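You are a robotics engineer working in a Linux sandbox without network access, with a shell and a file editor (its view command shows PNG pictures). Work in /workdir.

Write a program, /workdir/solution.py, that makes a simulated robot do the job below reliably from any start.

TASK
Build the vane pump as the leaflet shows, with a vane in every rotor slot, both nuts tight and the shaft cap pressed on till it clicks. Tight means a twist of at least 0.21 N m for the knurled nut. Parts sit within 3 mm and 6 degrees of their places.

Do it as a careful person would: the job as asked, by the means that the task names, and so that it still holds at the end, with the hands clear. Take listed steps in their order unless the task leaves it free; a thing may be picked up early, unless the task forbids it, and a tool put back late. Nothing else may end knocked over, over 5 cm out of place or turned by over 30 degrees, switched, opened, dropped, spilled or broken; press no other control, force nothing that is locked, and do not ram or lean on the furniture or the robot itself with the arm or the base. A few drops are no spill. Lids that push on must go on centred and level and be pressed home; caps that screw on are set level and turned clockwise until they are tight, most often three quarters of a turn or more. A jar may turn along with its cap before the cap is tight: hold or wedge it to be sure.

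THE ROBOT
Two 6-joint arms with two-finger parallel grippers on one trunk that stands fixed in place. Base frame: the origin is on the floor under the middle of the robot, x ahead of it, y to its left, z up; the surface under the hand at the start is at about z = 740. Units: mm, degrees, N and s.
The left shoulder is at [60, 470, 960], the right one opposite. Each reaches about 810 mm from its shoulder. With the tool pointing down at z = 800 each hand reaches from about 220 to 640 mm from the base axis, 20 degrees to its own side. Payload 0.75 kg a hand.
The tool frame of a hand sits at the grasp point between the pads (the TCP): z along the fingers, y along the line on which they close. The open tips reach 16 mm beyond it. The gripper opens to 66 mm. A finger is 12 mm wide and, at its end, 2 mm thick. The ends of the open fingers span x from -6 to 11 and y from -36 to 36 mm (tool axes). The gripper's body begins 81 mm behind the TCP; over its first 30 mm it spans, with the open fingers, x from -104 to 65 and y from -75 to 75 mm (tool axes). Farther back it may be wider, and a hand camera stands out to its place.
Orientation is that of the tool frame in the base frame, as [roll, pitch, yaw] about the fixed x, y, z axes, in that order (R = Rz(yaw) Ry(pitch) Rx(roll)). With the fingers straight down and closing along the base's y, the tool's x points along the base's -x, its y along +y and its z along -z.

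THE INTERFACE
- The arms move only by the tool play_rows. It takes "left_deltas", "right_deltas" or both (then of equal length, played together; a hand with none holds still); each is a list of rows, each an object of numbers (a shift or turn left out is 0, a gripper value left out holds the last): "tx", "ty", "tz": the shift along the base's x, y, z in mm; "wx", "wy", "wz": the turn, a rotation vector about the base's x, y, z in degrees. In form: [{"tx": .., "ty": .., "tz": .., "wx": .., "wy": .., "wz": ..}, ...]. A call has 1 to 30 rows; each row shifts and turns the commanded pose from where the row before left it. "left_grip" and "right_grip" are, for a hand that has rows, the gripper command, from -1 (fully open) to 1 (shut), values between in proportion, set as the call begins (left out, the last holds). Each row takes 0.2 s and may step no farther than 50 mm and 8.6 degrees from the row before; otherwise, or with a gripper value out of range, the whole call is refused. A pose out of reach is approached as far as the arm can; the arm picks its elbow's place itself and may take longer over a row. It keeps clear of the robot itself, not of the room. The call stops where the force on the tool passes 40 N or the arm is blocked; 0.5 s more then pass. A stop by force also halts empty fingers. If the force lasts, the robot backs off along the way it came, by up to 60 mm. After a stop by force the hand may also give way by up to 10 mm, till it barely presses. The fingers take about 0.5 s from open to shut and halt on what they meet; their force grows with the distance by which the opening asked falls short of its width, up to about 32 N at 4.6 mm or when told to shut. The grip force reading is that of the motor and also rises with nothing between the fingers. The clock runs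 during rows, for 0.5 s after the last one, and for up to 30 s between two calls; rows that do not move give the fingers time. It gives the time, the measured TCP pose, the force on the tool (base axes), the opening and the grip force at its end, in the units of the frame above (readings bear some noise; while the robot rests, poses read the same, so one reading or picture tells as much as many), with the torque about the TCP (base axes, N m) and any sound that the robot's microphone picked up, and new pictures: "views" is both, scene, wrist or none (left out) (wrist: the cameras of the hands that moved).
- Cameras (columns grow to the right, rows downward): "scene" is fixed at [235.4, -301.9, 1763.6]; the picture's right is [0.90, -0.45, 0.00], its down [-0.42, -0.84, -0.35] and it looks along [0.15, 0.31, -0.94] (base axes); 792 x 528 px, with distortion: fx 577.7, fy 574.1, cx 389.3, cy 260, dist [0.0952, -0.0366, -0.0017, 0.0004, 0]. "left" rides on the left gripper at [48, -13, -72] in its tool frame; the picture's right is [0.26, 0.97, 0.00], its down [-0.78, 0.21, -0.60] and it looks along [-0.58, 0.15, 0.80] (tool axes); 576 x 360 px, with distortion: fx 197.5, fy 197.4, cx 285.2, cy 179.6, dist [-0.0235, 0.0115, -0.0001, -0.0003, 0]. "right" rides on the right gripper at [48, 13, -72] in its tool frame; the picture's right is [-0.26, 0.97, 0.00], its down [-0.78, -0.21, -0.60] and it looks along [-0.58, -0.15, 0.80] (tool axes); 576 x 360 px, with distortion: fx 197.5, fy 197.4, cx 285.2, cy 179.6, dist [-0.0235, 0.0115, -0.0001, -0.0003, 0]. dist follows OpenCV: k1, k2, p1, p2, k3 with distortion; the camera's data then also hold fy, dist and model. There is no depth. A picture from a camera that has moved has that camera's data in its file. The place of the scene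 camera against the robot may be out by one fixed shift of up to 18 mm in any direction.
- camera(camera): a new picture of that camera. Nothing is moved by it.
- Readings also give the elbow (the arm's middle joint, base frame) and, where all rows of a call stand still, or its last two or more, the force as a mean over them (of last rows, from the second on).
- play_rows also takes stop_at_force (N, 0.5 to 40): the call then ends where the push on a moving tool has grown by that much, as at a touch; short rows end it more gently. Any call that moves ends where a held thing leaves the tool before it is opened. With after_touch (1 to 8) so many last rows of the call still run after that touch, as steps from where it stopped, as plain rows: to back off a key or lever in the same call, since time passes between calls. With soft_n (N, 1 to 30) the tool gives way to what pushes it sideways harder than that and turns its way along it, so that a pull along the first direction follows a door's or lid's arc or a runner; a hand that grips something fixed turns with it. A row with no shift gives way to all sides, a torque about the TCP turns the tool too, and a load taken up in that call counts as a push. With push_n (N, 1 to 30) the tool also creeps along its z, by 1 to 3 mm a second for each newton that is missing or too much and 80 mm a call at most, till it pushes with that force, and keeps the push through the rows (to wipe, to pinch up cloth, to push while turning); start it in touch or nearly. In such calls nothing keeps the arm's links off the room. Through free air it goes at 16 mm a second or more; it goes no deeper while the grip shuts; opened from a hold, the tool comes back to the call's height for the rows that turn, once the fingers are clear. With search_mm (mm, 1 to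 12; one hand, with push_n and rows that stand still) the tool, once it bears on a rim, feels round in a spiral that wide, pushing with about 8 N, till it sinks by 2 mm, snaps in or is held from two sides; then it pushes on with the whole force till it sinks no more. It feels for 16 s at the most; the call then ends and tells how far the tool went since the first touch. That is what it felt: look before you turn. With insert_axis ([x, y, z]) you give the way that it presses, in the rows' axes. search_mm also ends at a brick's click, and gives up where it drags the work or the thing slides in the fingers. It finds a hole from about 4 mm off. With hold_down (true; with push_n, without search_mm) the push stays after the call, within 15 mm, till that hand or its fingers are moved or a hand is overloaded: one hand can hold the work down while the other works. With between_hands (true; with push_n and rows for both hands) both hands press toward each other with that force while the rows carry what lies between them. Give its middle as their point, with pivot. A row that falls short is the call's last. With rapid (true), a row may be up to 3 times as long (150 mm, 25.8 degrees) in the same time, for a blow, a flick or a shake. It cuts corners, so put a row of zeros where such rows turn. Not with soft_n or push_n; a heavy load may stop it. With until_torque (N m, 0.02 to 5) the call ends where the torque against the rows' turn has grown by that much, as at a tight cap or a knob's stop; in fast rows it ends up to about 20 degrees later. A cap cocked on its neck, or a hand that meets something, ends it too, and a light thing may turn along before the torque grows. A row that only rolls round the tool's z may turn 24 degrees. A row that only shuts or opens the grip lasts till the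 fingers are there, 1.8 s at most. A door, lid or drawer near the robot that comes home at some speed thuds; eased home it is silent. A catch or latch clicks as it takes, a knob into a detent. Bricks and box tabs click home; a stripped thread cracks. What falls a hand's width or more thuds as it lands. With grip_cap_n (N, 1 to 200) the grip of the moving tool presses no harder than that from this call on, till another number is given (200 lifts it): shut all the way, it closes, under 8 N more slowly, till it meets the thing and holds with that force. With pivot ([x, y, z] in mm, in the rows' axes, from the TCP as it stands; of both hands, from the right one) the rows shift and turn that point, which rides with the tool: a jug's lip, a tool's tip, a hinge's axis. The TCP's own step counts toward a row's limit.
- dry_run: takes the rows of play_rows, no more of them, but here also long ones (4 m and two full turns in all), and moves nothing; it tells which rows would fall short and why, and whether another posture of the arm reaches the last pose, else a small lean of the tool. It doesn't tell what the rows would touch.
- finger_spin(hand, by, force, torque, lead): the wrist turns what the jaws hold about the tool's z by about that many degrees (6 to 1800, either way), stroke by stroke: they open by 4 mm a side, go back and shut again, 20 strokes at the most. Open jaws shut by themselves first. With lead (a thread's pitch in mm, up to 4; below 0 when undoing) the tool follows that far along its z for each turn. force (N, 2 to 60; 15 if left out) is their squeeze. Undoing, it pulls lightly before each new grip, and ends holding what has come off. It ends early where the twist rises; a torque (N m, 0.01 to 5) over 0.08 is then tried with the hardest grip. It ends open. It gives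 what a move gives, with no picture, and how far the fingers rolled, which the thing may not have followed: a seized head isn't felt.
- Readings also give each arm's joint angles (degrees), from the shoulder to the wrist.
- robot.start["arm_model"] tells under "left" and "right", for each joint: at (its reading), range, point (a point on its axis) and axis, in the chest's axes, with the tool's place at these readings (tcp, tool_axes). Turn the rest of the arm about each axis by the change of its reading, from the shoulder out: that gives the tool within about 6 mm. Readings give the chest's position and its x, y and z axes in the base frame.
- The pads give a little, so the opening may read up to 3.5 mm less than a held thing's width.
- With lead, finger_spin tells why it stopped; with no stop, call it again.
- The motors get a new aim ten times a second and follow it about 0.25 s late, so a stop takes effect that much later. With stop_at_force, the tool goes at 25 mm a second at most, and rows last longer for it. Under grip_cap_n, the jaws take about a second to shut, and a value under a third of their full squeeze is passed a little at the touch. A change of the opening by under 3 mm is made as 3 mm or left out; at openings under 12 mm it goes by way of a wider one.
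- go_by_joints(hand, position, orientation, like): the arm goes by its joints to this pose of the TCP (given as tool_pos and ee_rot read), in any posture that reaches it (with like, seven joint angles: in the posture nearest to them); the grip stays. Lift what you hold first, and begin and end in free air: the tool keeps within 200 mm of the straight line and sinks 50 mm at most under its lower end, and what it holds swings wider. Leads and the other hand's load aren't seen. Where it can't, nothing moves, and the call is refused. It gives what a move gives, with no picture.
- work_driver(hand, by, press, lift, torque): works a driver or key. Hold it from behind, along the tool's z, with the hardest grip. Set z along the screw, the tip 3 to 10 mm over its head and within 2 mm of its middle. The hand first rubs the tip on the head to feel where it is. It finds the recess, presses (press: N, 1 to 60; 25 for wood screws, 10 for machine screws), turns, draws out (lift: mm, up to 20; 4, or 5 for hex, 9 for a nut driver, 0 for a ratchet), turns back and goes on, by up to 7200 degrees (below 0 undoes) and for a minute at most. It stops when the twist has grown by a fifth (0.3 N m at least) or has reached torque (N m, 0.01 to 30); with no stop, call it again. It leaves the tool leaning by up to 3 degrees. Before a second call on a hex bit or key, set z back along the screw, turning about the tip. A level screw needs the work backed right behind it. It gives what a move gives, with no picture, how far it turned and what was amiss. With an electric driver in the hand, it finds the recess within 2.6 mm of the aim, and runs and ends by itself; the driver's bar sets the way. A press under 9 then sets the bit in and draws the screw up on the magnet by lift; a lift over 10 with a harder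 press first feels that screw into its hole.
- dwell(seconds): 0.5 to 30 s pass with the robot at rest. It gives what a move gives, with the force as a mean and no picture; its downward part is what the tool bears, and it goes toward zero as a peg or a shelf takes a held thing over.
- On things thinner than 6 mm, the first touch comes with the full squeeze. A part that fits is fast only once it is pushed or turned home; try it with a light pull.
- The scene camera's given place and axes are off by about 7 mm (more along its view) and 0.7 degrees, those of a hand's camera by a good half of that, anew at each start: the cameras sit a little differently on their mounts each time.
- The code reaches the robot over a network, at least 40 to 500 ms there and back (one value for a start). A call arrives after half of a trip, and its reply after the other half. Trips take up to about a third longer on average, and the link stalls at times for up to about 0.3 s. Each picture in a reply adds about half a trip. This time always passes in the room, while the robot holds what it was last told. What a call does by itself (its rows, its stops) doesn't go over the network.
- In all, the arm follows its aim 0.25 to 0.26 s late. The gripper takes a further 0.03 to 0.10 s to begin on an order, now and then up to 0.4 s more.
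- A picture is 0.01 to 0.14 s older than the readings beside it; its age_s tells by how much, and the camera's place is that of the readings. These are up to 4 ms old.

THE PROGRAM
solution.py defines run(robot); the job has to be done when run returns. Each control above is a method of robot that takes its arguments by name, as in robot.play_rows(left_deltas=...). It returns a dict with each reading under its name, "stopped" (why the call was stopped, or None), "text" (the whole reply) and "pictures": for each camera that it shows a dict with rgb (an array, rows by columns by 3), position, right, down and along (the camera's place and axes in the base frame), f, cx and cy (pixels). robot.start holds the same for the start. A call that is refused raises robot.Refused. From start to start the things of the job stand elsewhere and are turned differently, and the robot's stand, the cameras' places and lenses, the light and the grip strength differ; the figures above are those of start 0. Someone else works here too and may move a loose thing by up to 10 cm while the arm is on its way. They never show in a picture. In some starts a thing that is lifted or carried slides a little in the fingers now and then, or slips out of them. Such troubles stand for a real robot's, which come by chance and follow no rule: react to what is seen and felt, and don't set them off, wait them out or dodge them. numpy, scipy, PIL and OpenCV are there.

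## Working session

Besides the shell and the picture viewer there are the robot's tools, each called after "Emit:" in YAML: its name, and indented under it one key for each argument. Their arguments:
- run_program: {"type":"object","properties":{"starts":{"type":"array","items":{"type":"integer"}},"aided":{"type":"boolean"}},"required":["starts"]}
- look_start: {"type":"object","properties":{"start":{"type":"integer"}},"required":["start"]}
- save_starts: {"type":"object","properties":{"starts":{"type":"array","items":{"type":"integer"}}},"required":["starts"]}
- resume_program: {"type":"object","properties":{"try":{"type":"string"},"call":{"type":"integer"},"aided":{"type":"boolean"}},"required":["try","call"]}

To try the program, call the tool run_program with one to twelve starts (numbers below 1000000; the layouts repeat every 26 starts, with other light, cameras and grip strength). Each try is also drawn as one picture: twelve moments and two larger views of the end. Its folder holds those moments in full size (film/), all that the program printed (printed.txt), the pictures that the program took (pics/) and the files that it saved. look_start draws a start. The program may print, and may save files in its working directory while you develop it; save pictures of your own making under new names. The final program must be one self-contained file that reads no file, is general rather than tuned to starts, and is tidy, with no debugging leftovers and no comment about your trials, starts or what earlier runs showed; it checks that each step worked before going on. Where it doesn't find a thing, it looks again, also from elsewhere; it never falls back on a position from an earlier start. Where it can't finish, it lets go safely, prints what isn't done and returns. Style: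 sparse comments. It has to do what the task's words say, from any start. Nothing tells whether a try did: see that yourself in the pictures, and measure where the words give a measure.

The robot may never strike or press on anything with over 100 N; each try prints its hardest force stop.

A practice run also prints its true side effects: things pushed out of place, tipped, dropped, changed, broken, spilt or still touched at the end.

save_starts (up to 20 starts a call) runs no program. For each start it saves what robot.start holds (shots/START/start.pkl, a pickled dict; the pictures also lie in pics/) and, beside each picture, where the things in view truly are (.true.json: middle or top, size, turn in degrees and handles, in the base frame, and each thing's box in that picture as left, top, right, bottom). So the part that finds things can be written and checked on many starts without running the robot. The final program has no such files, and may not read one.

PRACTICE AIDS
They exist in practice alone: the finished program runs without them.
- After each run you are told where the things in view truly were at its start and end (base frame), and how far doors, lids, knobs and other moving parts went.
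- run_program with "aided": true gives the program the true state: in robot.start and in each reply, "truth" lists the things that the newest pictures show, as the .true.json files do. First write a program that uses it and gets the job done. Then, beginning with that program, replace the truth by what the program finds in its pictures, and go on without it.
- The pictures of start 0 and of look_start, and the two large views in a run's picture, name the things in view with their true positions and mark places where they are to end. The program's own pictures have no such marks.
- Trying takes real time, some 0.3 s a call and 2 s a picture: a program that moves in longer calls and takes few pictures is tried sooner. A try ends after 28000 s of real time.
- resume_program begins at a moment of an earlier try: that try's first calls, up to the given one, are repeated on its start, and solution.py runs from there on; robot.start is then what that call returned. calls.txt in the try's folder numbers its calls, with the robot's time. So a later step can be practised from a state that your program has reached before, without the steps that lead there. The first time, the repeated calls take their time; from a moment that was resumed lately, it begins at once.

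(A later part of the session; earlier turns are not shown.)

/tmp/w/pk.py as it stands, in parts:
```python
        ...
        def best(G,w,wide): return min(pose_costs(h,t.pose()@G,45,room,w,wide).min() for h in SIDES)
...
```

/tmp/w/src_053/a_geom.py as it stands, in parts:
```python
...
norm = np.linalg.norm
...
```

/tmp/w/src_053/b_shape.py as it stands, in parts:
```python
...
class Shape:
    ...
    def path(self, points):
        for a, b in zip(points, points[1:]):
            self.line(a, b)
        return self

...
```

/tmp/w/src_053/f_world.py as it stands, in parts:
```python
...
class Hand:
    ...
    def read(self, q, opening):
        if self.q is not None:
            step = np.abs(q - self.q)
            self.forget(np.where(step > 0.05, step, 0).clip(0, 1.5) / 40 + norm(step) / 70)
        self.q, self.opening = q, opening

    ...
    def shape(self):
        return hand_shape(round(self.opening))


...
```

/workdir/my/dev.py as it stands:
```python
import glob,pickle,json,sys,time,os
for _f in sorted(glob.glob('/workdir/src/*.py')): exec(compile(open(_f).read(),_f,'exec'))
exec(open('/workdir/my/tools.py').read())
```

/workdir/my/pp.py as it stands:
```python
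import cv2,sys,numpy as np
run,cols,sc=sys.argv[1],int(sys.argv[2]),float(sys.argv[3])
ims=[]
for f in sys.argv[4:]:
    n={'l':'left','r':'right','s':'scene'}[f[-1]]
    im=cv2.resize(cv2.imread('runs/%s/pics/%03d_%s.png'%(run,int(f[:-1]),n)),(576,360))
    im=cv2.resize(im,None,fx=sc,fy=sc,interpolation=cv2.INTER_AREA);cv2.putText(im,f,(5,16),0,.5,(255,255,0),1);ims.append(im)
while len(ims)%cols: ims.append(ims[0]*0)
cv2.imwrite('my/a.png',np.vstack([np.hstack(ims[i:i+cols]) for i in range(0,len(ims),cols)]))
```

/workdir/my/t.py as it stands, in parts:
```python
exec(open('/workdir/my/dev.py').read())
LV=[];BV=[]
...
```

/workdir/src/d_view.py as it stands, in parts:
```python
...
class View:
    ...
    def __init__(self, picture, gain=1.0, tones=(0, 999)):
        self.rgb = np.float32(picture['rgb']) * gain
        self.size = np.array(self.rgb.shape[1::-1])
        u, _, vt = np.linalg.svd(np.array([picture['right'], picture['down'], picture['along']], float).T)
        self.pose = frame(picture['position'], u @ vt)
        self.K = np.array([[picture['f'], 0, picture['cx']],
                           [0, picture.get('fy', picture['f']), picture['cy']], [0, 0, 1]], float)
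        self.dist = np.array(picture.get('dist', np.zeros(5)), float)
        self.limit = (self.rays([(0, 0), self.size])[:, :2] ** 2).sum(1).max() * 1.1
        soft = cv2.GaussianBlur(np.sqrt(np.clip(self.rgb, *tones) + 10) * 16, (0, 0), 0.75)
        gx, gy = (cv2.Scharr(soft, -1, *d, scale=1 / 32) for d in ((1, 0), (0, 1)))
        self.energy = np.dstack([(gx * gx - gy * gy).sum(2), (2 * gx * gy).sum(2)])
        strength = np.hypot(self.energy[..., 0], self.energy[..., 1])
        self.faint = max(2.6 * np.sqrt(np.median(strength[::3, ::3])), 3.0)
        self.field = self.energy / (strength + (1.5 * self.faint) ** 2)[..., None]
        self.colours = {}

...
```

Emit:
run_program:
  starts: [1026,1027,1028,1029,1030,1031,1032,1033,1034,1035,1036,1037]

```text
start 1026: the program ran to its end; ended at 2222 s after 907 calls; force stops 0; side effects: none; picture: runs/053_start1026/film.png
truly, at the start (base frame, mm): bronze wear plate middle [485.0, 117.0, 762.0], turned -96.0 degrees; cam ring middle [352.0, 152.0, 751.0], turned 19.0 degrees; steel port plate middle [589.0, 106.0, 762.0], turned -96.0 degrees; pump cover middle [569.0, 262.0, 767.0], turned -158.0 degrees; dowel pin middle [503.0, -302.0, 778.0], turned -103.0 degrees; dowel pin middle [494.0, -341.0, 778.0], turned -103.0 degrees; pump shaft middle [483.0, -389.0, 791.0], turned -103.0 degrees; slotted rotor middle [461.0, -456.0, 777.0], turned -103.0 degrees; pump vane middle [424.0, -283.0, 770.0], turned -13.0 degrees; pump vane middle [415.0, -318.0, 770.0], turned -13.0 degrees; pump vane middle [407.0, -353.0, 770.0], turned -13.0 degrees; pump vane middle [399.0, -388.0, 770.0], turned -13.0 degrees; pump vane middle [391.0, -423.0, 770.0], turned -13.0 degrees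; pump vane middle [382.0, -458.0, 770.0], turned -13.0 degrees; knurled nut middle [380.0, -24.0, 751.0], turned -39.0 degrees; knurled nut middle [346.0, -202.0, 751.0], turned 57.0 degrees
truly, at the end (base frame, mm): bronze wear plate middle [480.0, -100.0, 806.0], turned -90.0 degrees; cam ring middle [480.0, -100.0, 821.0], turned -90.0 degrees; steel port plate middle [480.0, -100.0, 836.0], turned -90.0 degrees; pump cover middle [480.0, -100.0, 849.0], turned 90.0 degrees; pump shaft middle [480.0, -100.0, 827.0], turned -88.0 degrees; knurled nut middle [493.0, -135.0, 865.0], turned -29.0 degrees; knurled nut middle [467.0, -65.0, 865.0], turned 68.0 degrees; shaft cap middle [480.0, -100.0, 872.0], turned 115.0 degrees; pump parts holder middle [444.0, -380.0, 753.0], turned -103.0 degrees; ribbed board middle [544.0, 176.0, 749.0], turned -96.0 degrees
The pump is built.

start 1027: the program ran to its end; ended at 2056 s after 1047 calls; force stops 0; side effects: none; picture: runs/053_start1027/film.png
truly, at the start (base frame, mm): bronze wear plate middle [450.0, 275.0, 762.0], turned -76.0 degrees; cam ring middle [566.0, 87.0, 758.0], turned 50.0 degrees; steel port plate middle [551.0, 301.0, 762.0], turned -76.0 degrees; pump cover middle [407.0, 453.0, 761.0], turned 21.0 degrees; dowel pin middle [647.0, -139.0, 778.0], turned -95.0 degrees; dowel pin middle [643.0, -179.0, 778.0], turned -95.0 degrees; pump shaft middle [638.0, -229.0, 791.0], turned -95.0 degrees; slotted rotor middle [626.0, -298.0, 777.0], turned -95.0 degrees; pump vane middle [565.0, -132.0, 770.0], turned -5.0 degrees; pump vane middle [562.0, -167.0, 770.0], turned -5.0 degrees; pump vane middle [558.0, -203.0, 770.0], turned -5.0 degrees; pump vane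 middle [555.0, -239.0, 770.0], turned -5.0 degrees; pump vane middle [552.0, -275.0, 770.0], turned -5.0 degrees; pump vane middle [548.0, -311.0, 770.0], turned -5.0 degrees; knurled nut middle [491.0, -51.0, 752.0], turned 120.0 degrees; knurled nut middle [377.0, -294.0, 751.0], turned 90.0 degrees
truly, at the end (base frame, mm): bronze wear plate middle [480.0, 50.0, 806.0], turned -90.0 degrees; cam ring middle [480.0, 50.0, 821.0], turned -90.0 degrees; steel port plate middle [480.0, 50.0, 836.0], turned -90.0 degrees; pump cover middle [480.0, 50.0, 849.0], turned 90.0 degrees; knurled nut middle [467.0, 85.0, 865.0], turned 92.0 degrees; knurled nut middle [493.0, 15.0, 865.0], turned 150.0 degrees; shaft cap middle [480.0, 50.0, 872.0], turned 86.0 degrees; ribbed board middle [485.0, 351.0, 749.0], turned -76.0 degrees; pump parts holder middle [599.0, -225.0, 753.0], turned -95.0 degrees
tightening nut 1: the right hand cannot reach where it has to go
The pump is built.

start 1028: the program ran to its end; ended at 2426 s after 1224 calls; force stops 0; side effects: none; picture: runs/053_start1028/film.png
truly, at the start (base frame, mm): bronze wear plate middle [514.0, 236.0, 762.0], turned -86.0 degrees; cam ring middle [492.0, 431.0, 761.0], turned 63.0 degrees; steel port plate middle [618.0, 244.0, 762.0], turned -86.0 degrees; pump cover middle [648.0, 441.0, 760.0], turned -100.0 degrees; dowel pin middle [629.0, -180.0, 778.0], turned -87.0 degrees; dowel pin middle [631.0, -220.0, 778.0], turned -87.0 degrees; pump shaft middle [634.0, -270.0, 791.0], turned -87.0 degrees; slotted rotor middle [632.0, -340.0, 777.0], turned -87.0 degrees; pump vane middle [547.0, -185.0, 770.0], turned 3.0 degrees; pump vane middle [549.0, -221.0,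 770.0], turned 3.0 degrees; pump vane middle [551.0, -256.0, 770.0], turned 3.0 degrees; pump vane middle [553.0, -292.0, 770.0], turned 3.0 degrees; pump vane middle [555.0, -328.0, 770.0], turned 3.0 degrees; pump vane middle [557.0, -364.0, 770.0], turned 3.0 degrees; knurled nut middle [417.0, 53.0, 751.0], turned 59.0 degrees; knurled nut middle [469.0, -274.0, 751.0], turned -148.0 degrees
truly, at the end (base frame, mm): bronze wear plate middle [530.0, 0.0, 806.0], turned -90.0 degrees; cam ring middle [530.0, 0.0, 821.0], turned -90.0 degrees; steel port plate middle [530.0, 0.0, 836.0], turned -90.0 degrees; pump cover middle [530.0, 0.0, 849.0], turned 89.0 degrees; pump shaft middle [530.0, 0.0, 827.0], turned -89.0 degrees; knurled nut middle [517.0, 35.0, 865.0], turned 57.0 degrees; knurled nut middle [543.0, -35.0, 865.0], turned -73.0 degrees; shaft cap middle [530.0, 0.0, 872.0], turned 82.0 degrees; ribbed board middle [561.0, 305.0, 749.0], turned -86.0 degrees; pump parts holder middle [594.0, -272.0, 753.0], turned -87.0 degrees
fitting vane 4: the vane is not on its seat
The pump is built.

start 1029: the program ran to its end; ended at 2131 s after 1057 calls; force stops 0; side effects: none; picture: runs/053_start1029/film.png
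truly, at the start (base frame, mm): bronze wear plate middle [466.0, 176.0, 762.0], turned -80.0 degrees; cam ring middle [395.0, 53.0, 758.0], turned 107.0 degrees; steel port plate middle [569.0, 194.0, 762.0], turned -80.0 degrees; pump cover middle [551.0, 382.0, 760.0], turned -150.0 degrees; dowel pin middle [485.0, -149.0, 778.0], turned -100.0 degrees; dowel pin middle [478.0, -188.0, 778.0], turned -100.0 degrees; pump shaft middle [469.0, -237.0, 791.0], turned -100.0 degrees; slotted rotor middle [451.0, -305.0, 777.0], turned -100.0 degrees; pump vane middle [405.0, -134.0, 770.0], turned -10.0 degrees; pump vane middle [398.0, -170.0, 770.0], turned -10.0 degrees; pump vane middle [392.0, -205.0, 770.0], turned -10.0 degrees; pump vane middle [385.0, -240.0, 770.0], turned -10.0 degrees; pump vane middle [379.0, -276.0, 770.0], turned -10.0 degrees; pump vane middle [373.0, -311.0, 770.0], turned -10.0 degrees; knurled nut middle [602.0, -116.0, 751.0], turned 136.0 degrees; knurled nut middle [508.0, -405.0, 751.0], turned 170.0 degrees
truly, at the end (base frame, mm): bronze wear plate middle [480.0, 0.0, 806.0], turned -90.0 degrees; cam ring middle [480.0, 0.0, 821.0], turned 90.0 degrees; steel port plate middle [480.0, 0.0, 836.0], turned -90.0 degrees; pump cover middle [480.0, 0.0, 849.0], turned 90.0 degrees; pump shaft middle [480.0, 0.0, 827.0], turned -90.0 degrees; knurled nut middle [467.0, 35.0, 865.0], turned 146.0 degrees; knurled nut middle [493.0, -35.0, 865.0], turned -136.0 degrees; shaft cap middle [480.0, 0.0, 872.0], turned 94.0 degrees; pump parts holder middle [430.0, -230.0, 753.0], turned -100.0 degrees; ribbed board middle [506.0, 249.0, 749.0], turned -80.0 degrees
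fitting the cover: the cover is not where it was
The pump is built.

start 1030: the program ran to its end; ended at 2160 s after 1166 calls; force stops 0; side effects: none; picture: runs/053_start1030/film.png
truly, at the start (base frame, mm): bronze wear plate middle [420.0, 255.0, 762.0], turned -75.0 degrees; cam ring middle [312.0, 280.0, 756.0], turned 171.0 degrees; steel port plate middle [521.0, 283.0, 762.0], turned -75.0 degrees; pump cover middle [533.0, 433.0, 763.0], turned -157.0 degrees; dowel pin middle [475.0, -62.0, 778.0], turned -86.0 degrees; dowel pin middle [478.0, -102.0, 778.0], turned -86.0 degrees; pump shaft middle [481.0, -151.0, 791.0], turned -86.0 degrees; slotted rotor middle [481.0, -222.0, 777.0], turned -86.0 degrees; pump vane middle [393.0, -68.0, 770.0], turned 4.0 degrees; pump vane middle [396.0, -104.0, 770.0], turned 4.0 degrees; pump vane middle [398.0, -140.0, 770.0], turned 4.0 degrees; pump vane middle [401.0, -175.0, 770.0], turned 4.0 degrees; pump vane middle [404.0, -211.0, 770.0], turned 4.0 degrees; pump vane middle [406.0, -247.0, 770.0], turned 4.0 degrees; knurled nut middle [557.0, -247.0, 751.0], turned 166.0 degrees; knurled nut middle [619.0, -300.0, 751.0], turned 12.0 degrees
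truly, at the end (base frame, mm): bronze wear plate middle [480.0, 50.0, 806.0], turned -90.0 degrees; cam ring middle [480.0, 50.0, 821.0], turned -90.0 degrees; steel port plate middle [480.0, 50.0, 836.0], turned -90.0 degrees; pump cover middle [480.0, 50.0, 849.0], turned 89.0 degrees; knurled nut middle [493.0, 15.0, 865.0], turned -150.0 degrees; knurled nut middle [467.0, 85.0, 865.0], turned -27.0 degrees; shaft cap middle [480.0, 50.0, 872.0], turned -104.0 degrees; ribbed board middle [453.0, 332.0, 749.0], turned -75.0 degrees; pump parts holder middle [442.0, -155.0, 753.0], turned -86.0 degrees
fitting vane 2: the vane does not go in
fitting vane 2: there is nowhere to leave the vane
The pump is built.

start 1031: the program ran to its end; ended at 2068 s after 986 calls; force stops 0; side effects: none; picture: runs/053_start1031/film.png
truly, at the start (base frame, mm): bronze wear plate middle [415.0, 189.0, 762.0], turned -84.0 degrees; cam ring middle [430.0, 48.0, 757.0], turned -46.0 degrees; steel port plate middle [519.0, 201.0, 762.0], turned -84.0 degrees; pump cover middle [504.0, 377.0, 763.0], turned -31.0 degrees; dowel pin middle [678.0, -151.0, 778.0], turned -116.0 degrees; dowel pin middle [661.0, -187.0, 778.0], turned -116.0 degrees; pump shaft middle [639.0, -232.0, 791.0], turned -116.0 degrees; slotted rotor middle [603.0, -292.0, 777.0], turned -116.0 degrees; pump vane middle [605.0, -115.0, 770.0], turned -26.0 degrees; pump vane middle [589.0, -148.0, 770.0], turned -26.0 degrees; pump vane middle [573.0, -180.0, 770.0], turned -26.0 degrees; pump vane middle [557.0, -212.0, 770.0], turned -26.0 degrees; pump vane middle [542.0, -245.0, 770.0], turned -26.0 degrees; pump vane middle [526.0, -277.0, 770.0], turned -26.0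 degrees; knurled nut middle [368.0, -180.0, 751.0], turned 18.0 degrees; knurled nut middle [312.0, -314.0, 751.0], turned 110.0 degrees
truly, at the end (base frame, mm): bronze wear plate middle [530.0, 0.0, 806.0], turned -90.0 degrees; cam ring middle [530.0, 0.0, 821.0], turned -90.0 degrees; steel port plate middle [530.0, 0.0, 836.0], turned -90.0 degrees; pump cover middle [530.0, 0.0, 849.0], turned -90.0 degrees; pump shaft middle [530.0, 0.0, 827.0], turned -90.0 degrees; knurled nut middle [543.0, -35.0, 865.0], turned -49.0 degrees; knurled nut middle [517.0, 35.0, 865.0], turned -154.0 degrees; shaft cap middle [530.0, 0.0, 872.0], turned -45.0 degrees; ribbed board middle [460.0, 260.0, 749.0], turned -84.0 degrees; pump parts holder middle [602.0, -215.0, 753.0], turned -115.0 degrees
The pump is built.

start 1032: the program ran to its end; ended at 2316 s after 1231 calls; force stops 0; side effects: none; picture: runs/053_start1032/film.png
truly, at the start (base frame, mm): bronze wear plate middle [325.0, 133.0, 762.0], turned -99.0 degrees; cam ring middle [310.0, 348.0, 757.0], turned -120.0 degrees; steel port plate middle [427.0, 116.0, 762.0], turned -99.0 degrees; pump cover middle [446.0, 289.0, 764.0], turned -144.0 degrees; dowel pin middle [534.0, -162.0, 778.0], turned -69.0 degrees; dowel pin middle [548.0, -200.0, 778.0], turned -69.0 degrees; pump shaft middle [566.0, -246.0, 791.0], turned -69.0 degrees; slotted rotor middle [586.0, -314.0, 777.0], turned -69.0 degrees; pump vane middle [457.0, -192.0, 770.0], turned 21.0 degrees; pump vane middle [470.0, -226.0, 770.0], turned 21.0 degrees; pump vane middle [483.0, -259.0, 770.0], turned 21.0 degrees; pump vane middle [496.0, -293.0, 770.0], turned 21.0 degrees; pump vane middle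 [509.0, -326.0, 770.0], turned 21.0 degrees; pump vane middle [522.0, -360.0, 770.0], turned 21.0 degrees; knurled nut middle [345.0, -49.0, 751.0], turned 97.0 degrees; knurled nut middle [407.0, -457.0, 751.0], turned -166.0 degrees
truly, at the end (base frame, mm): bronze wear plate middle [480.0, -50.0, 806.0], turned -90.0 degrees; cam ring middle [480.0, -50.0, 821.0], turned 90.0 degrees; steel port plate middle [480.0, -50.0, 836.0], turned -90.0 degrees; pump cover middle [480.0, -50.0, 849.0], turned 90.0 degrees; knurled nut middle [493.0, -85.0, 865.0], turned 103.0 degrees; knurled nut middle [467.0, -15.0, 865.0], turned -72.0 degrees; shaft cap middle [480.0, -50.0, 872.0], turned -21.0 degrees; ribbed board middle [386.0, 189.0, 749.0], turned -99.0 degrees; pump parts holder middle [529.0, -261.0, 753.0], turned -69.0 degrees
fitting the bronze plate: the bronze plate has slipped from the fingers
fitting vane 2: the vane does not go in
The pump is built.

start 1033: the program ran to its end; ended at 444 s after 196 calls; force stops 0; side effects: none; picture: runs/053_start1033/film.png
truly, at the start (base frame, mm): bronze wear plate middle [466.0, 197.0, 762.0], turned -94.0 degrees; cam ring middle [556.0, 36.0, 759.0], turned 165.0 degrees; steel port plate middle [570.0, 190.0, 762.0], turned -94.0 degrees; pump cover middle [631.0, 339.0, 764.0], turned -53.0 degrees; dowel pin middle [603.0, -165.0, 778.0], turned -77.0 degrees; dowel pin middle [612.0, -204.0, 778.0], turned -77.0 degrees; pump shaft middle [623.0, -252.0, 791.0], turned -77.0 degrees; slotted rotor middle [633.0, -322.0, 777.0], turned -77.0 degrees; pump vane middle [523.0, -183.0, 770.0], turned 13.0 degrees; pump vane middle [531.0, -218.0, 770.0], turned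 13.0 degrees; pump vane middle [539.0, -253.0, 770.0], turned 13.0 degrees; pump vane middle [547.0, -288.0, 770.0], turned 13.0 degrees; pump vane middle [555.0, -323.0, 770.0], turned 13.0 degrees; pump vane middle [563.0, -358.0, 770.0], turned 13.0 degrees; knurled nut middle [273.0, -17.0, 751.0], turned 19.0 degrees; knurled nut middle [355.0, -340.0, 751.0], turned -79.0 degrees
truly, at the end (base frame, mm): bronze wear plate middle [570.0, 9.0, 760.0], turned -63.0 degrees; cam ring middle [566.0, 64.0, 751.0], turned 151.0 degrees; steel port plate middle [570.0, 190.0, 762.0], turned -94.0 degrees; pump cover middle [631.0, 339.0, 764.0], turned -53.0 degrees; dowel pin middle [493.0, -15.0, 818.0], turned -25.0 degrees; dowel pin middle [467.0, -85.0, 818.0], turned -59.0 degrees; pump shaft middle [623.0, -252.0, 791.0], turned -77.0 degrees; slotted rotor middle [633.0, -322.0, 777.0], turned -77.0 degrees; pump vane middle [523.0, -183.0, 770.0], turned 13.0 degrees; pump vane middle [531.0, -218.0, 770.0], turned 13.0 degrees; pump vane middle [539.0, -253.0, 770.0], turned 13.0 degrees; pump vane middle [547.0, -288.0, 770.0], turned 13.0 degrees; pump vane middle [555.0, -323.0, 770.0], turned 13.0 degrees; pump vane middle [563.0, -358.0, 770.0], turned 13.0 degrees; knurled nut middle [273.0, -17.0, 751.0], turned 19.0 degrees; knurled nut middle [355.0, -340.0, 751.0], turned -79.0 degrees
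fitting the bronze plate: the left hand was stopped on its way
fitting the bronze plate: no hand can take the bronze plate to its place
fitting the bronze plate: no hand can take the bronze plate to its place
fitting the bronze plate: no hand can take the bronze plate to its place
fitting the bronze plate: no hand can take the bronze plate to its place
fitting the bronze plate: no hand can take the bronze plate to its place
fitting the bronze plate: given up
Not done: fitting the bronze plate, fitting the shaft, fitting the rotor, fitting the cam ring, fitting vane 1, fitting vane 2, fitting vane 3, fitting vane 4, fitting vane 5, fitting vane 6, squaring the rotor, fitting the steel plate, fitting the cover, tightening nut 1, tightening nut 2, pressing the cap on

start 1034: the program ran to its end; ended at 1997 s after 906 calls; force stops 0; side effects: none; picture: runs/053_start1034/film.png
truly, at the start (base frame, mm): bronze wear plate middle [418.0, 72.0, 762.0], turned -81.0 degrees; cam ring middle [313.0, 227.0, 760.0], turned -11.0 degrees; steel port plate middle [521.0, 89.0, 762.0], turned -81.0 degrees; pump cover middle [504.0, 295.0, 757.0], turned -25.0 degrees; dowel pin middle [564.0, -238.0, 778.0], turned -84.0 degrees; dowel pin middle [568.0, -278.0, 778.0], turned -84.0 degrees; pump shaft middle [573.0, -328.0, 791.0], turned -84.0 degrees; slotted rotor middle [574.0, -398.0, 777.0], turned -84.0 degrees; pump vane middle [482.0, -246.0, 770.0], turned 6.0 degrees; pump vane middle [486.0, -282.0, 770.0], turned 6.0 degrees; pump vane middle [490.0, -318.0, 770.0], turned 6.0 degrees; pump vane middle [493.0, -354.0, 770.0], turned 6.0 degrees; pump vane middle [497.0, -390.0, 770.0], turned 6.0 degrees; pump vane middle [500.0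, -426.0, 770.0], turned 6.0 degrees; knurled nut middle [636.0, -152.0, 751.0], turned -146.0 degrees; knurled nut middle [399.0, -48.0, 751.0], turned -10.0 degrees
truly, at the end (base frame, mm): cam ring middle [480.0, -100.0, 821.0], turned 90.0 degrees; steel port plate middle [480.0, -100.0, 836.0], turned -90.0 degrees; pump cover middle [480.0, -100.0, 849.0], turned -90.0 degrees; pump shaft middle [480.0, -100.0, 827.0], turned -29.0 degrees; knurled nut middle [467.0, -65.0, 865.0], turned -83.0 degrees; knurled nut middle [493.0, -135.0, 865.0], turned 41.0 degrees; shaft cap middle [480.0, -100.0, 872.0], turned 91.0 degrees; pump parts holder middle [533.0, -332.0, 753.0], turned -84.0 degrees; ribbed board middle [459.0, 144.0, 749.0], turned -81.0 degrees
fitting the cam ring: the cam ring is not where it was
The pump is built.

start 1035: the program ran to its end; ended at 2576 s after 1059 calls; force stops 0; side effects: none; picture: runs/053_start1035/film.png
truly, at the start (base frame, mm): bronze wear plate middle [413.0, 186.0, 762.0], turned -89.0 degrees; cam ring middle [483.0, 55.0, 758.0], turned -167.0 degrees; steel port plate middle [517.0, 187.0, 762.0], turned -89.0 degrees; pump cover middle [584.0, 329.0, 758.0], turned 96.0 degrees; dowel pin middle [613.0, -194.0, 778.0], turned -96.0 degrees; dowel pin middle [609.0, -234.0, 778.0], turned -96.0 degrees; pump shaft middle [604.0, -283.0, 791.0], turned -96.0 degrees; slotted rotor middle [591.0, -352.0, 777.0], turned -96.0 degrees; pump vane middle [532.0, -186.0, 770.0], turned -6.0 degrees; pump vane middle [528.0, -221.0, 770.0], turned -6.0 degrees; pump vane middle [525.0, -257.0, 770.0], turned -6.0 degrees; pump vane middle [521.0, -293.0, 770.0], turned -6.0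 degrees; pump vane middle [517.0, -329.0, 770.0], turned -6.0 degrees; pump vane middle [514.0, -365.0, 770.0], turned -6.0 degrees; knurled nut middle [629.0, -121.0, 751.0], turned -155.0 degrees; knurled nut middle [395.0, -285.0, 751.0], turned -73.0 degrees
truly, at the end (base frame, mm): bronze wear plate middle [530.0, -50.0, 806.0], turned -90.0 degrees; cam ring middle [530.0, -50.0, 821.0], turned 90.0 degrees; steel port plate middle [530.0, -50.0, 836.0], turned -90.0 degrees; pump cover middle [530.0, -50.0, 849.0], turned 90.0 degrees; knurled nut middle [543.0, -85.0, 865.0], turned 172.0 degrees; knurled nut middle [517.0, -15.0, 865.0], turned -127.0 degrees; shaft cap middle [530.0, -50.0, 873.0], turned 110.0 degrees; ribbed board middle [464.0, 252.0, 749.0], turned -89.0 degrees; pump parts holder middle [564.0, -279.0, 753.0], turned -96.0 degrees
The pump is built.

start 1036: the program ran to its end; ended at 2036 s after 1018 calls; force stops 0; side effects: none; picture: runs/053_start1036/film.png
truly, at the start (base frame, mm): bronze wear plate middle [510.0, 268.0, 762.0], turned -79.0 degrees; cam ring middle [581.0, 487.0, 760.0], turned -119.0 degrees; steel port plate middle [612.0, 288.0, 762.0], turned -79.0 degrees; pump cover middle [654.0, 396.0, 762.0], turned -169.0 degrees; dowel pin middle [551.0, -121.0, 778.0], turned -103.0 degrees; dowel pin middle [542.0, -160.0, 778.0], turned -103.0 degrees; pump shaft middle [531.0, -209.0, 791.0], turned -103.0 degrees; slotted rotor middle [510.0, -276.0, 777.0], turned -103.0 degrees; pump vane middle [471.0, -103.0, 770.0], turned -13.0 degrees; pump vane middle [463.0, -138.0, 770.0], turned -13.0 degrees; pump vane middle [455.0, -174.0, 770.0], turned -13.0 degrees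; pump vane middle [447.0, -209.0, 770.0], turned -13.0 degrees; pump vane middle [439.0, -244.0, 770.0], turned -13.0 degrees; pump vane middle [431.0, -279.0, 770.0], turned -13.0 degrees; knurled nut middle [375.0, 13.0, 751.0], turned -58.0 degrees; knurled nut middle [374.0, 87.0, 751.0], turned 138.0 degrees
truly, at the end (base frame, mm): bronze wear plate middle [480.0, 100.0, 806.0], turned -90.0 degrees; cam ring middle [480.0, 100.0, 821.0], turned 90.0 degrees; steel port plate middle [480.0, 100.0, 836.0], turned -90.0 degrees; pump cover middle [480.0, 100.0, 849.0], turned 89.0 degrees; dowel pin middle [467.0, 65.0, 818.0], turned -56.0 degrees; knurled nut middle [467.0, 135.0, 865.0], turned 12.0 degrees; knurled nut middle [493.0, 65.0, 865.0], turned 154.0 degrees; shaft cap middle [480.0, 100.0, 872.0], turned -173.0 degrees; ribbed board middle [549.0, 342.0, 749.0], turned -79.0 degrees; pump parts holder middle [492.0, -200.0, 753.0], turned -103.0 degrees
The pump is built.

start 1037: the program ran to its end; ended at 2289 s after 982 calls; force stops 0; side effects: none; picture: runs/053_start1037/film.png
truly, at the start (base frame, mm): bronze wear plate middle [516.0, 231.0, 762.0], turned -88.0 degrees; cam ring middle [497.0, 427.0, 761.0], turned -78.0 degrees; steel port plate middle [619.0, 235.0, 762.0], turned -88.0 degrees; pump cover middle [342.0, 180.0, 749.0], turned 13.0 degrees; dowel pin middle [448.0, -132.0, 778.0], turned -80.0 degrees; dowel pin middle [455.0, -172.0, 778.0], turned -80.0 degrees; pump shaft middle [463.0, -221.0, 791.0], turned -80.0 degrees; slotted rotor middle [470.0, -291.0, 777.0], turned -80.0 degrees; pump vane middle [367.0, -146.0, 770.0], turned 10.0 degrees; pump vane middle [373.0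, -182.0, 770.0], turned 10.0 degrees; pump vane middle [380.0, -217.0, 770.0], turned 10.0 degrees; pump vane middle [386.0, -253.0, 770.0], turned 10.0 degrees; pump vane middle [392.0, -288.0, 770.0], turned 10.0 degrees; pump vane middle [398.0, -324.0, 770.0], turned 10.0 degrees; knurled nut middle [615.0, -4.0, 751.0], turned -49.0 degrees; knurled nut middle [606.0, -98.0, 751.0], turned 114.0 degrees
truly, at the end (base frame, mm): bronze wear plate middle [480.0, 0.0, 806.0], turned -90.0 degrees; cam ring middle [480.0, 0.0, 821.0], turned 90.0 degrees; steel port plate middle [480.0, 0.0, 836.0], turned -90.0 degrees; pump cover middle [480.0, 0.0, 849.0], turned -90.0 degrees; pump shaft middle [480.0, 0.0, 827.0], turned -87.0 degrees; knurled nut middle [467.0, 35.0, 865.0], turned -101.0 degrees; knurled nut middle [493.0, -35.0, 865.0], turned 142.0 degrees; shaft cap middle [480.0, 0.0, 872.0], turned 148.0 degrees; pump parts holder middle [424.0, -228.0, 753.0], turned -80.0 degrees; ribbed board middle [565.0, 298.0, 749.0], turned -88.0 degrees
The pump is built.
```

```bash
cd /workdir; export OMP_NUM_THREADS=1; cat > my/vanes.py <<'E'
# vanes.py RUN start:x,y ... : the last close views of the rotor before it is covered
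exec(open('/workdir/my/dev.py').read())
ims=[]
for a in sys.argv[2:]:
    s,xy=a.split(':');P=np.array([*map(float,xy.split(',')),832.]);best=[]
    fs=sorted(glob.glob('runs/%s_start%s/pics/*t.png'%(sys.argv[1],s)),key=lambda f:int(os.path.basename(f).split('_')[0]))
    for f in fs[len(fs)//3:]:
        j=json.load(open(f[:-4]+'.json'));j=j.get('camera',j) if 'position' not in j else j
        d=P-np.array(j['position']);C=np.array([d@j['right'],d@j['down'],d@j['along']])
        if C[2]<50 or norm(d)>190 or -d[2]<0.7*norm(d): continue
        u,v=j['f']*C[:2]/C[2]+(j['cx'],j['cy'])
        if not(40<u<536 and 30<v<330): continue
        im=cv2.imread(f);r=int(200*48/norm(d));c=cv2.getRectSubPix(im,(2*r,2*r),(u,v))
        b,g,rr=cv2.split(np.log(np.float32(cv2.GaussianBlur(c,(0,0),1))+4));m=((rr-g>0.4)&(rr-g<0.9)&(g<4.5)&(g>3.2)&(b-g>-0.6)).astype(np.uint8)
        n=(cv2.connectedComponentsWithStats(m)[2][1:,4]>0.0015*m.size).sum()
        if n>=4 and m.mean()<0.1: best.append((f,c))
    for f,c in best[-2:]:
        c=cv2.resize(np.uint8(255*(c/255.)**.7),(300,300),interpolation=cv2.INTER_CUBIC);cv2.putText(c,s+' '+os.path.basename(f)[:-4],(4,14),0,.5,(0,255,255),1);ims.append(c)
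while len(ims)%6: ims.append(ims[0]*0)
cv2.imwrite('my/a.png',np.vstack([np.hstack(ims[i:i+6]) for i in range(0,len(ims),6)]))
E
rm -f my/a.png; python my/vanes.py 053 1026:480,-100 1027:480,50 1028:530,0 1029:480,0 1030:480,50 1031:530,0 1032:480,-50 1034:480,-100 1035:530,-50 1036:480,100 1037:480,0; sed -n '150,200p' runs/053_start1033/calls.txt | cut -c1-150
```

```text
150 320.2 s play_rows
151 321.0 s go_by_joints
152 321.8 s play_rows
153 325.4 s play_rows
154 326.2 s play_rows
155 333.2 s play_rows
156 334.1 s play_rows
157 340.0 s play_rows
158 344.9 s play_rows
159 349.8 s play_rows
160 350.6 s go_by_joints
161 351.4 s play_rows
162 361.4 s play_rows
163 362.3 s go_by_joints
164 367.2 s play_rows
165 368.0 s go_by_joints
166 368.8 s play_rows
167 372.5 s play_rows
168 373.3 s play_rows
169 379.4 s play_rows
170 380.2 s play_rows
171 381.4 s play_rows
172 382.2 s play_rows
173 386.8 s play_rows
174 387.6 s play_rows
175 391.2 s play_rows
176 392.0 s play_rows
177 398.5 s play_rows
178 399.3 s play_rows
179 400.8 s play_rows
180 401.6 s play_rows
181 406.4 s play_rows
182 407.2 s play_rows
183 410.5 s play_rows
184 411.3 s play_rows
185 417.6 s play_rows
186 418.4 s play_rows
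187 419.9 s play_rows
188 420.7 s play_rows
189 425.3 s play_rows
190 426.1 s play_rows
191 429.8 s play_rows
192 430.6 s play_rows
193 437.1 s play_rows
194 437.9 s play_rows
195 442.9 s play_rows
196 444.0 s play_rows
```

View /workdir/my/a.png

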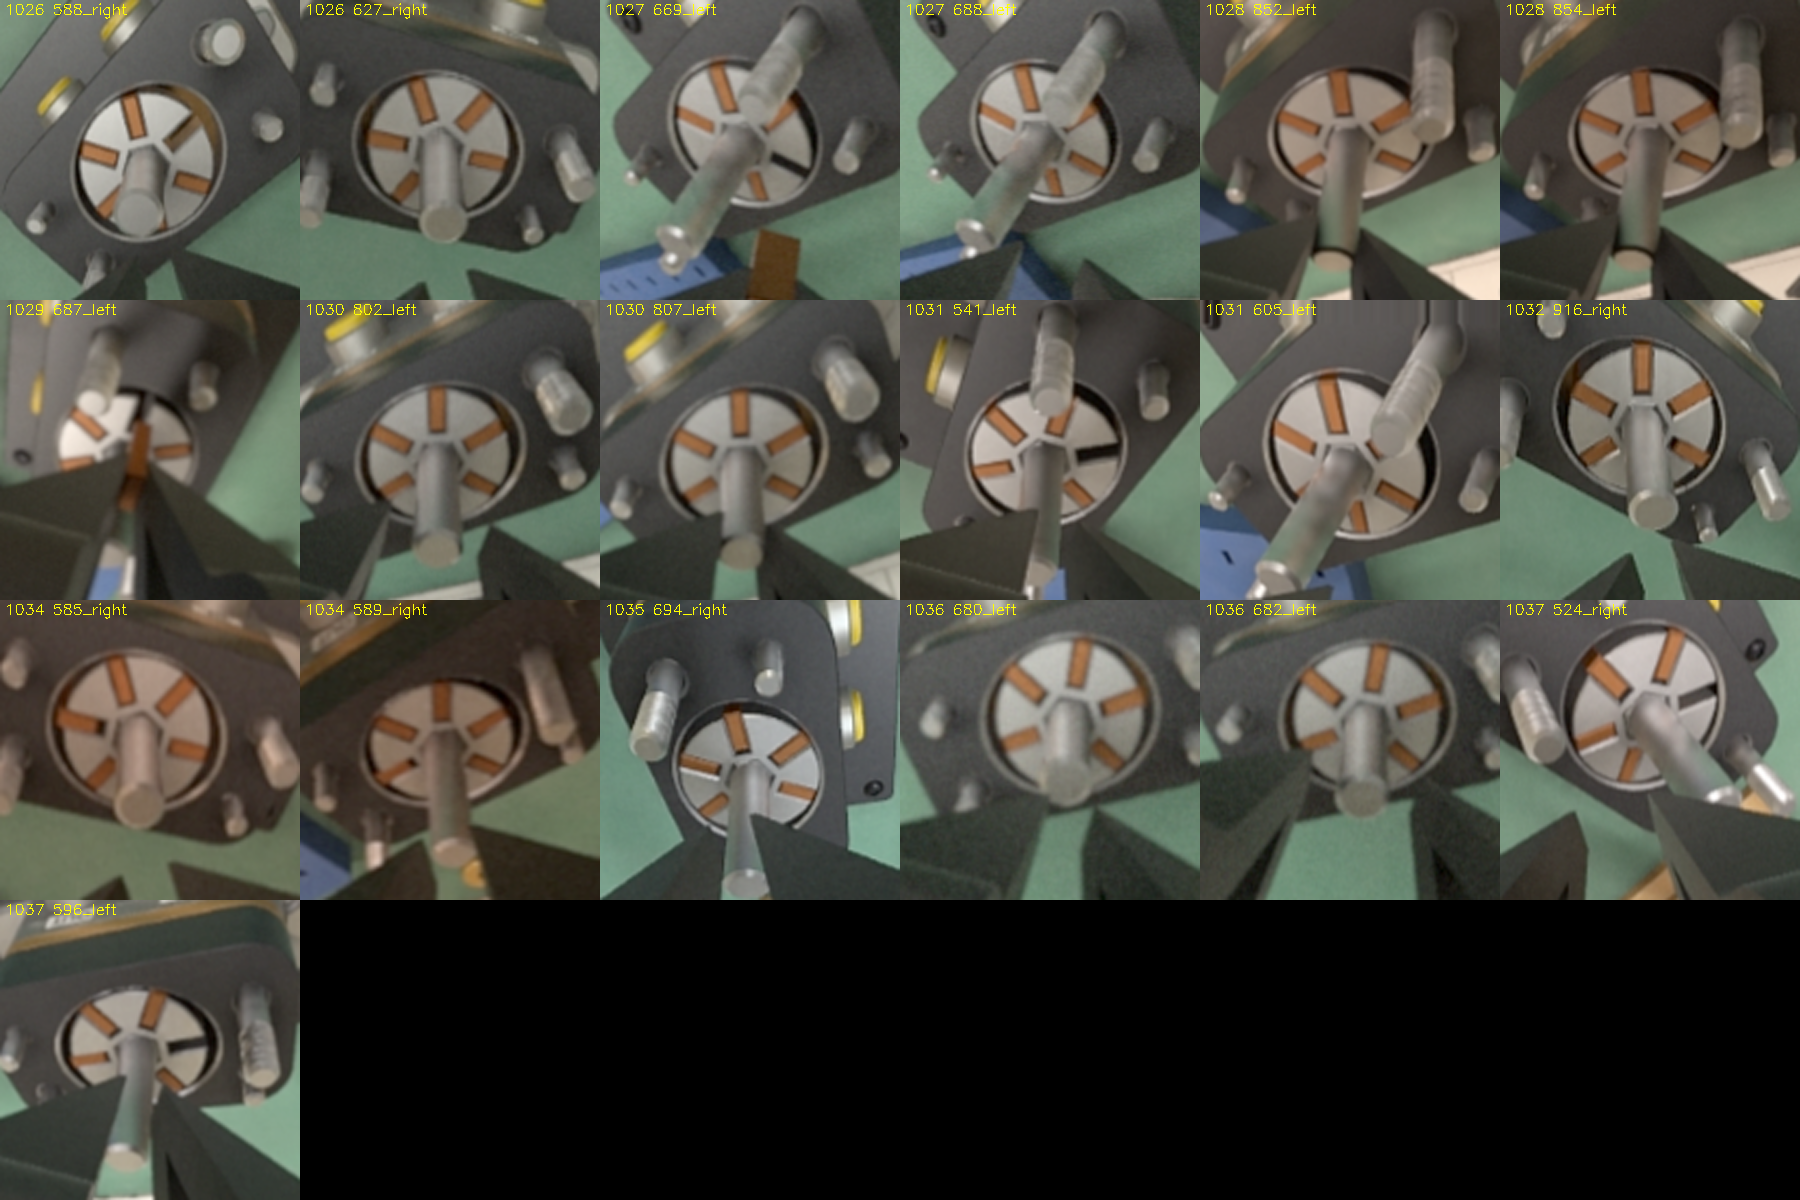

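```bash
cd /workdir; export OMP_NUM_THREADS=1; sed -i 's/if n>=4 and m.mean()<0.1/if n>=3 and m.mean()<0.12/; s/rr-g>0.4/rr-g>0.3/; s/(g<4.5)/(g<4.8)/; s/(b-g>-0.6)/(b-g>-0.8)/; s/best\[-2:\]/best[-int(os.environ.get("N",2)):]/; s/0.7\*norm(d)/0.6*norm(d)/' my/vanes.py; rm -f my/a.png; N=6 python my/vanes.py 053 1029:480,0 1037:480,0; cp my/a.png /tmp/w/b.png; ls runs/053_start1033/pics | grep png | tr '\n' ' '
```

```text
000_left.png 000_right.png 000_scene.png 003_left.png 006_left.png 011_right.png 013_right.png 018_scene.png 021_left.png 024_right.png 027_right.png 033_scene.png 035_left.png 038_left.png 041_left.png 044_right.png 046_right.png 053_right.png 058_right.png 061_right.png 065_right.png 069_left.png 069_right.png 071_left.png 071_right.png 074_left.png 074_right.png 077_left.png 077_right.png 080_left.png 080_right.png 084_left.png 084_right.png 086_left.png 086_right.png 091_left.png 091_right.png 094_right.png 096_right.png 101_right.png 103_right.png 105_right.png 108_right.png 111_left.png 111_right.png 113_left.png 113_right.png 116_left.png 116_right.png 119_left.png 119_right.png 121_left.png 121_right.png 124_left.png 124_right.png 127_left.png 127_right.png 129_left.png 129_right.png 133_left.png 133_right.png 138_left.png 140_left.png 145_left.png 148_left.png 150_left.png 160_right.png 162_left.png 165_left.png 168_left.png 172_left.png 174_left.png 177_left.png 179_right.png 183_left.png 185_left.png 187_left.png 193_right.png 199_left.png 201_left.png 203_left.png 206_left.png 208_left.png 210_left.png 212_left.png 214_left.png 217_left.png 219_left.png 221_left.png 223_left.png 226_left.png 228_left.png 230_left.png 
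```

View /workdir/my/a.png

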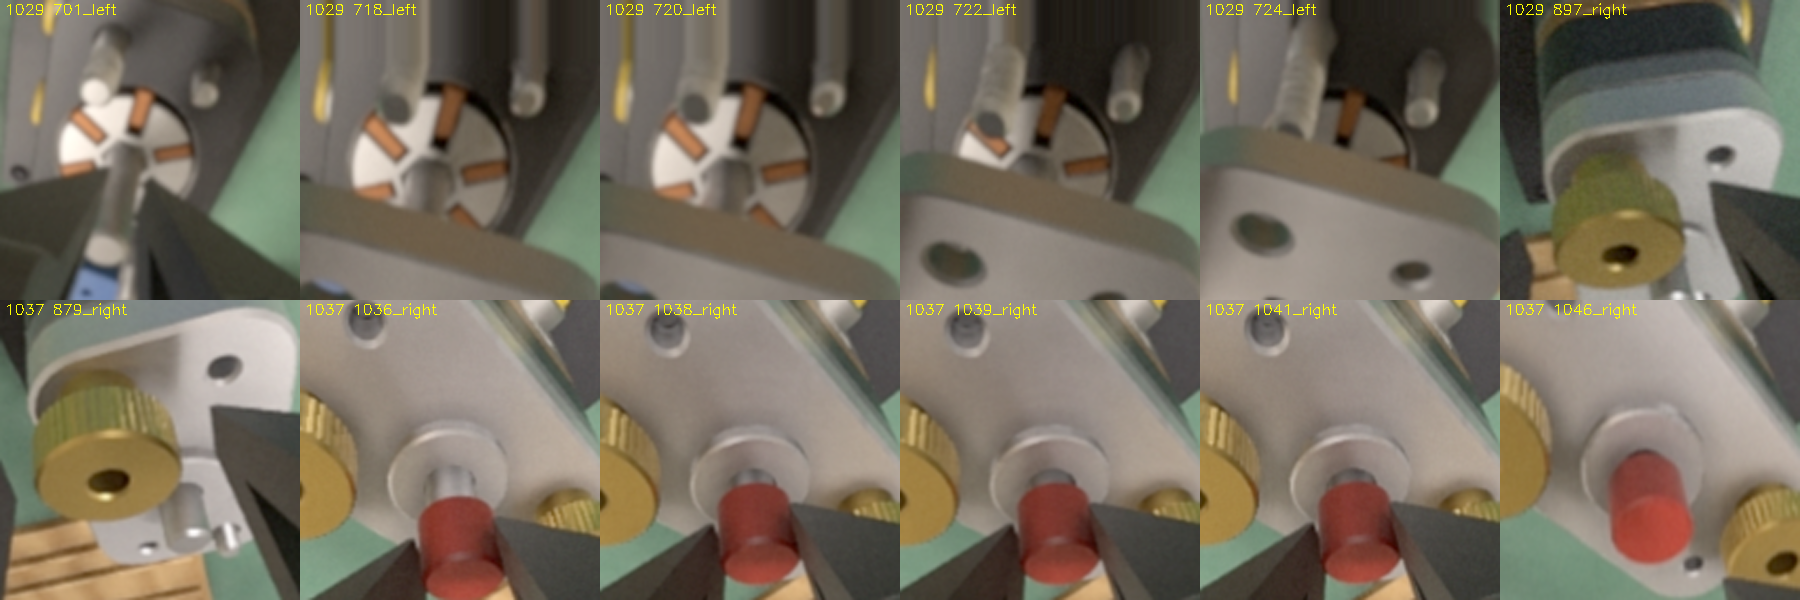

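```bash
cd /workdir; export OMP_NUM_THREADS=1; sed -i 's/for f in fs\[len(fs)\/\/3:\]:/for f in fs[len(fs)\/\/3:int(len(fs)*float(os.environ.get("U",.8)))]:/' my/vanes.py; rm -f my/a.png; N=6 U=.76 python my/vanes.py 053 1037:480,0; cp my/a.png /tmp/w/b.png; python my/pp.py 053_start1033 3 1.0 150l 162l 165l 168l 174l 179r 183l 193r 199l; python - <<'E'
import cv2,numpy as np
a=cv2.imread('/workdir/my/a.png');b=cv2.imread('/tmp/w/b.png');b=cv2.resize(b,(a.shape[1],b.shape[0]*a.shape[1]//b.shape[1]));cv2.imwrite('/workdir/my/a.png',np.vstack([b,a]))
E
```

```text
(no output)
```

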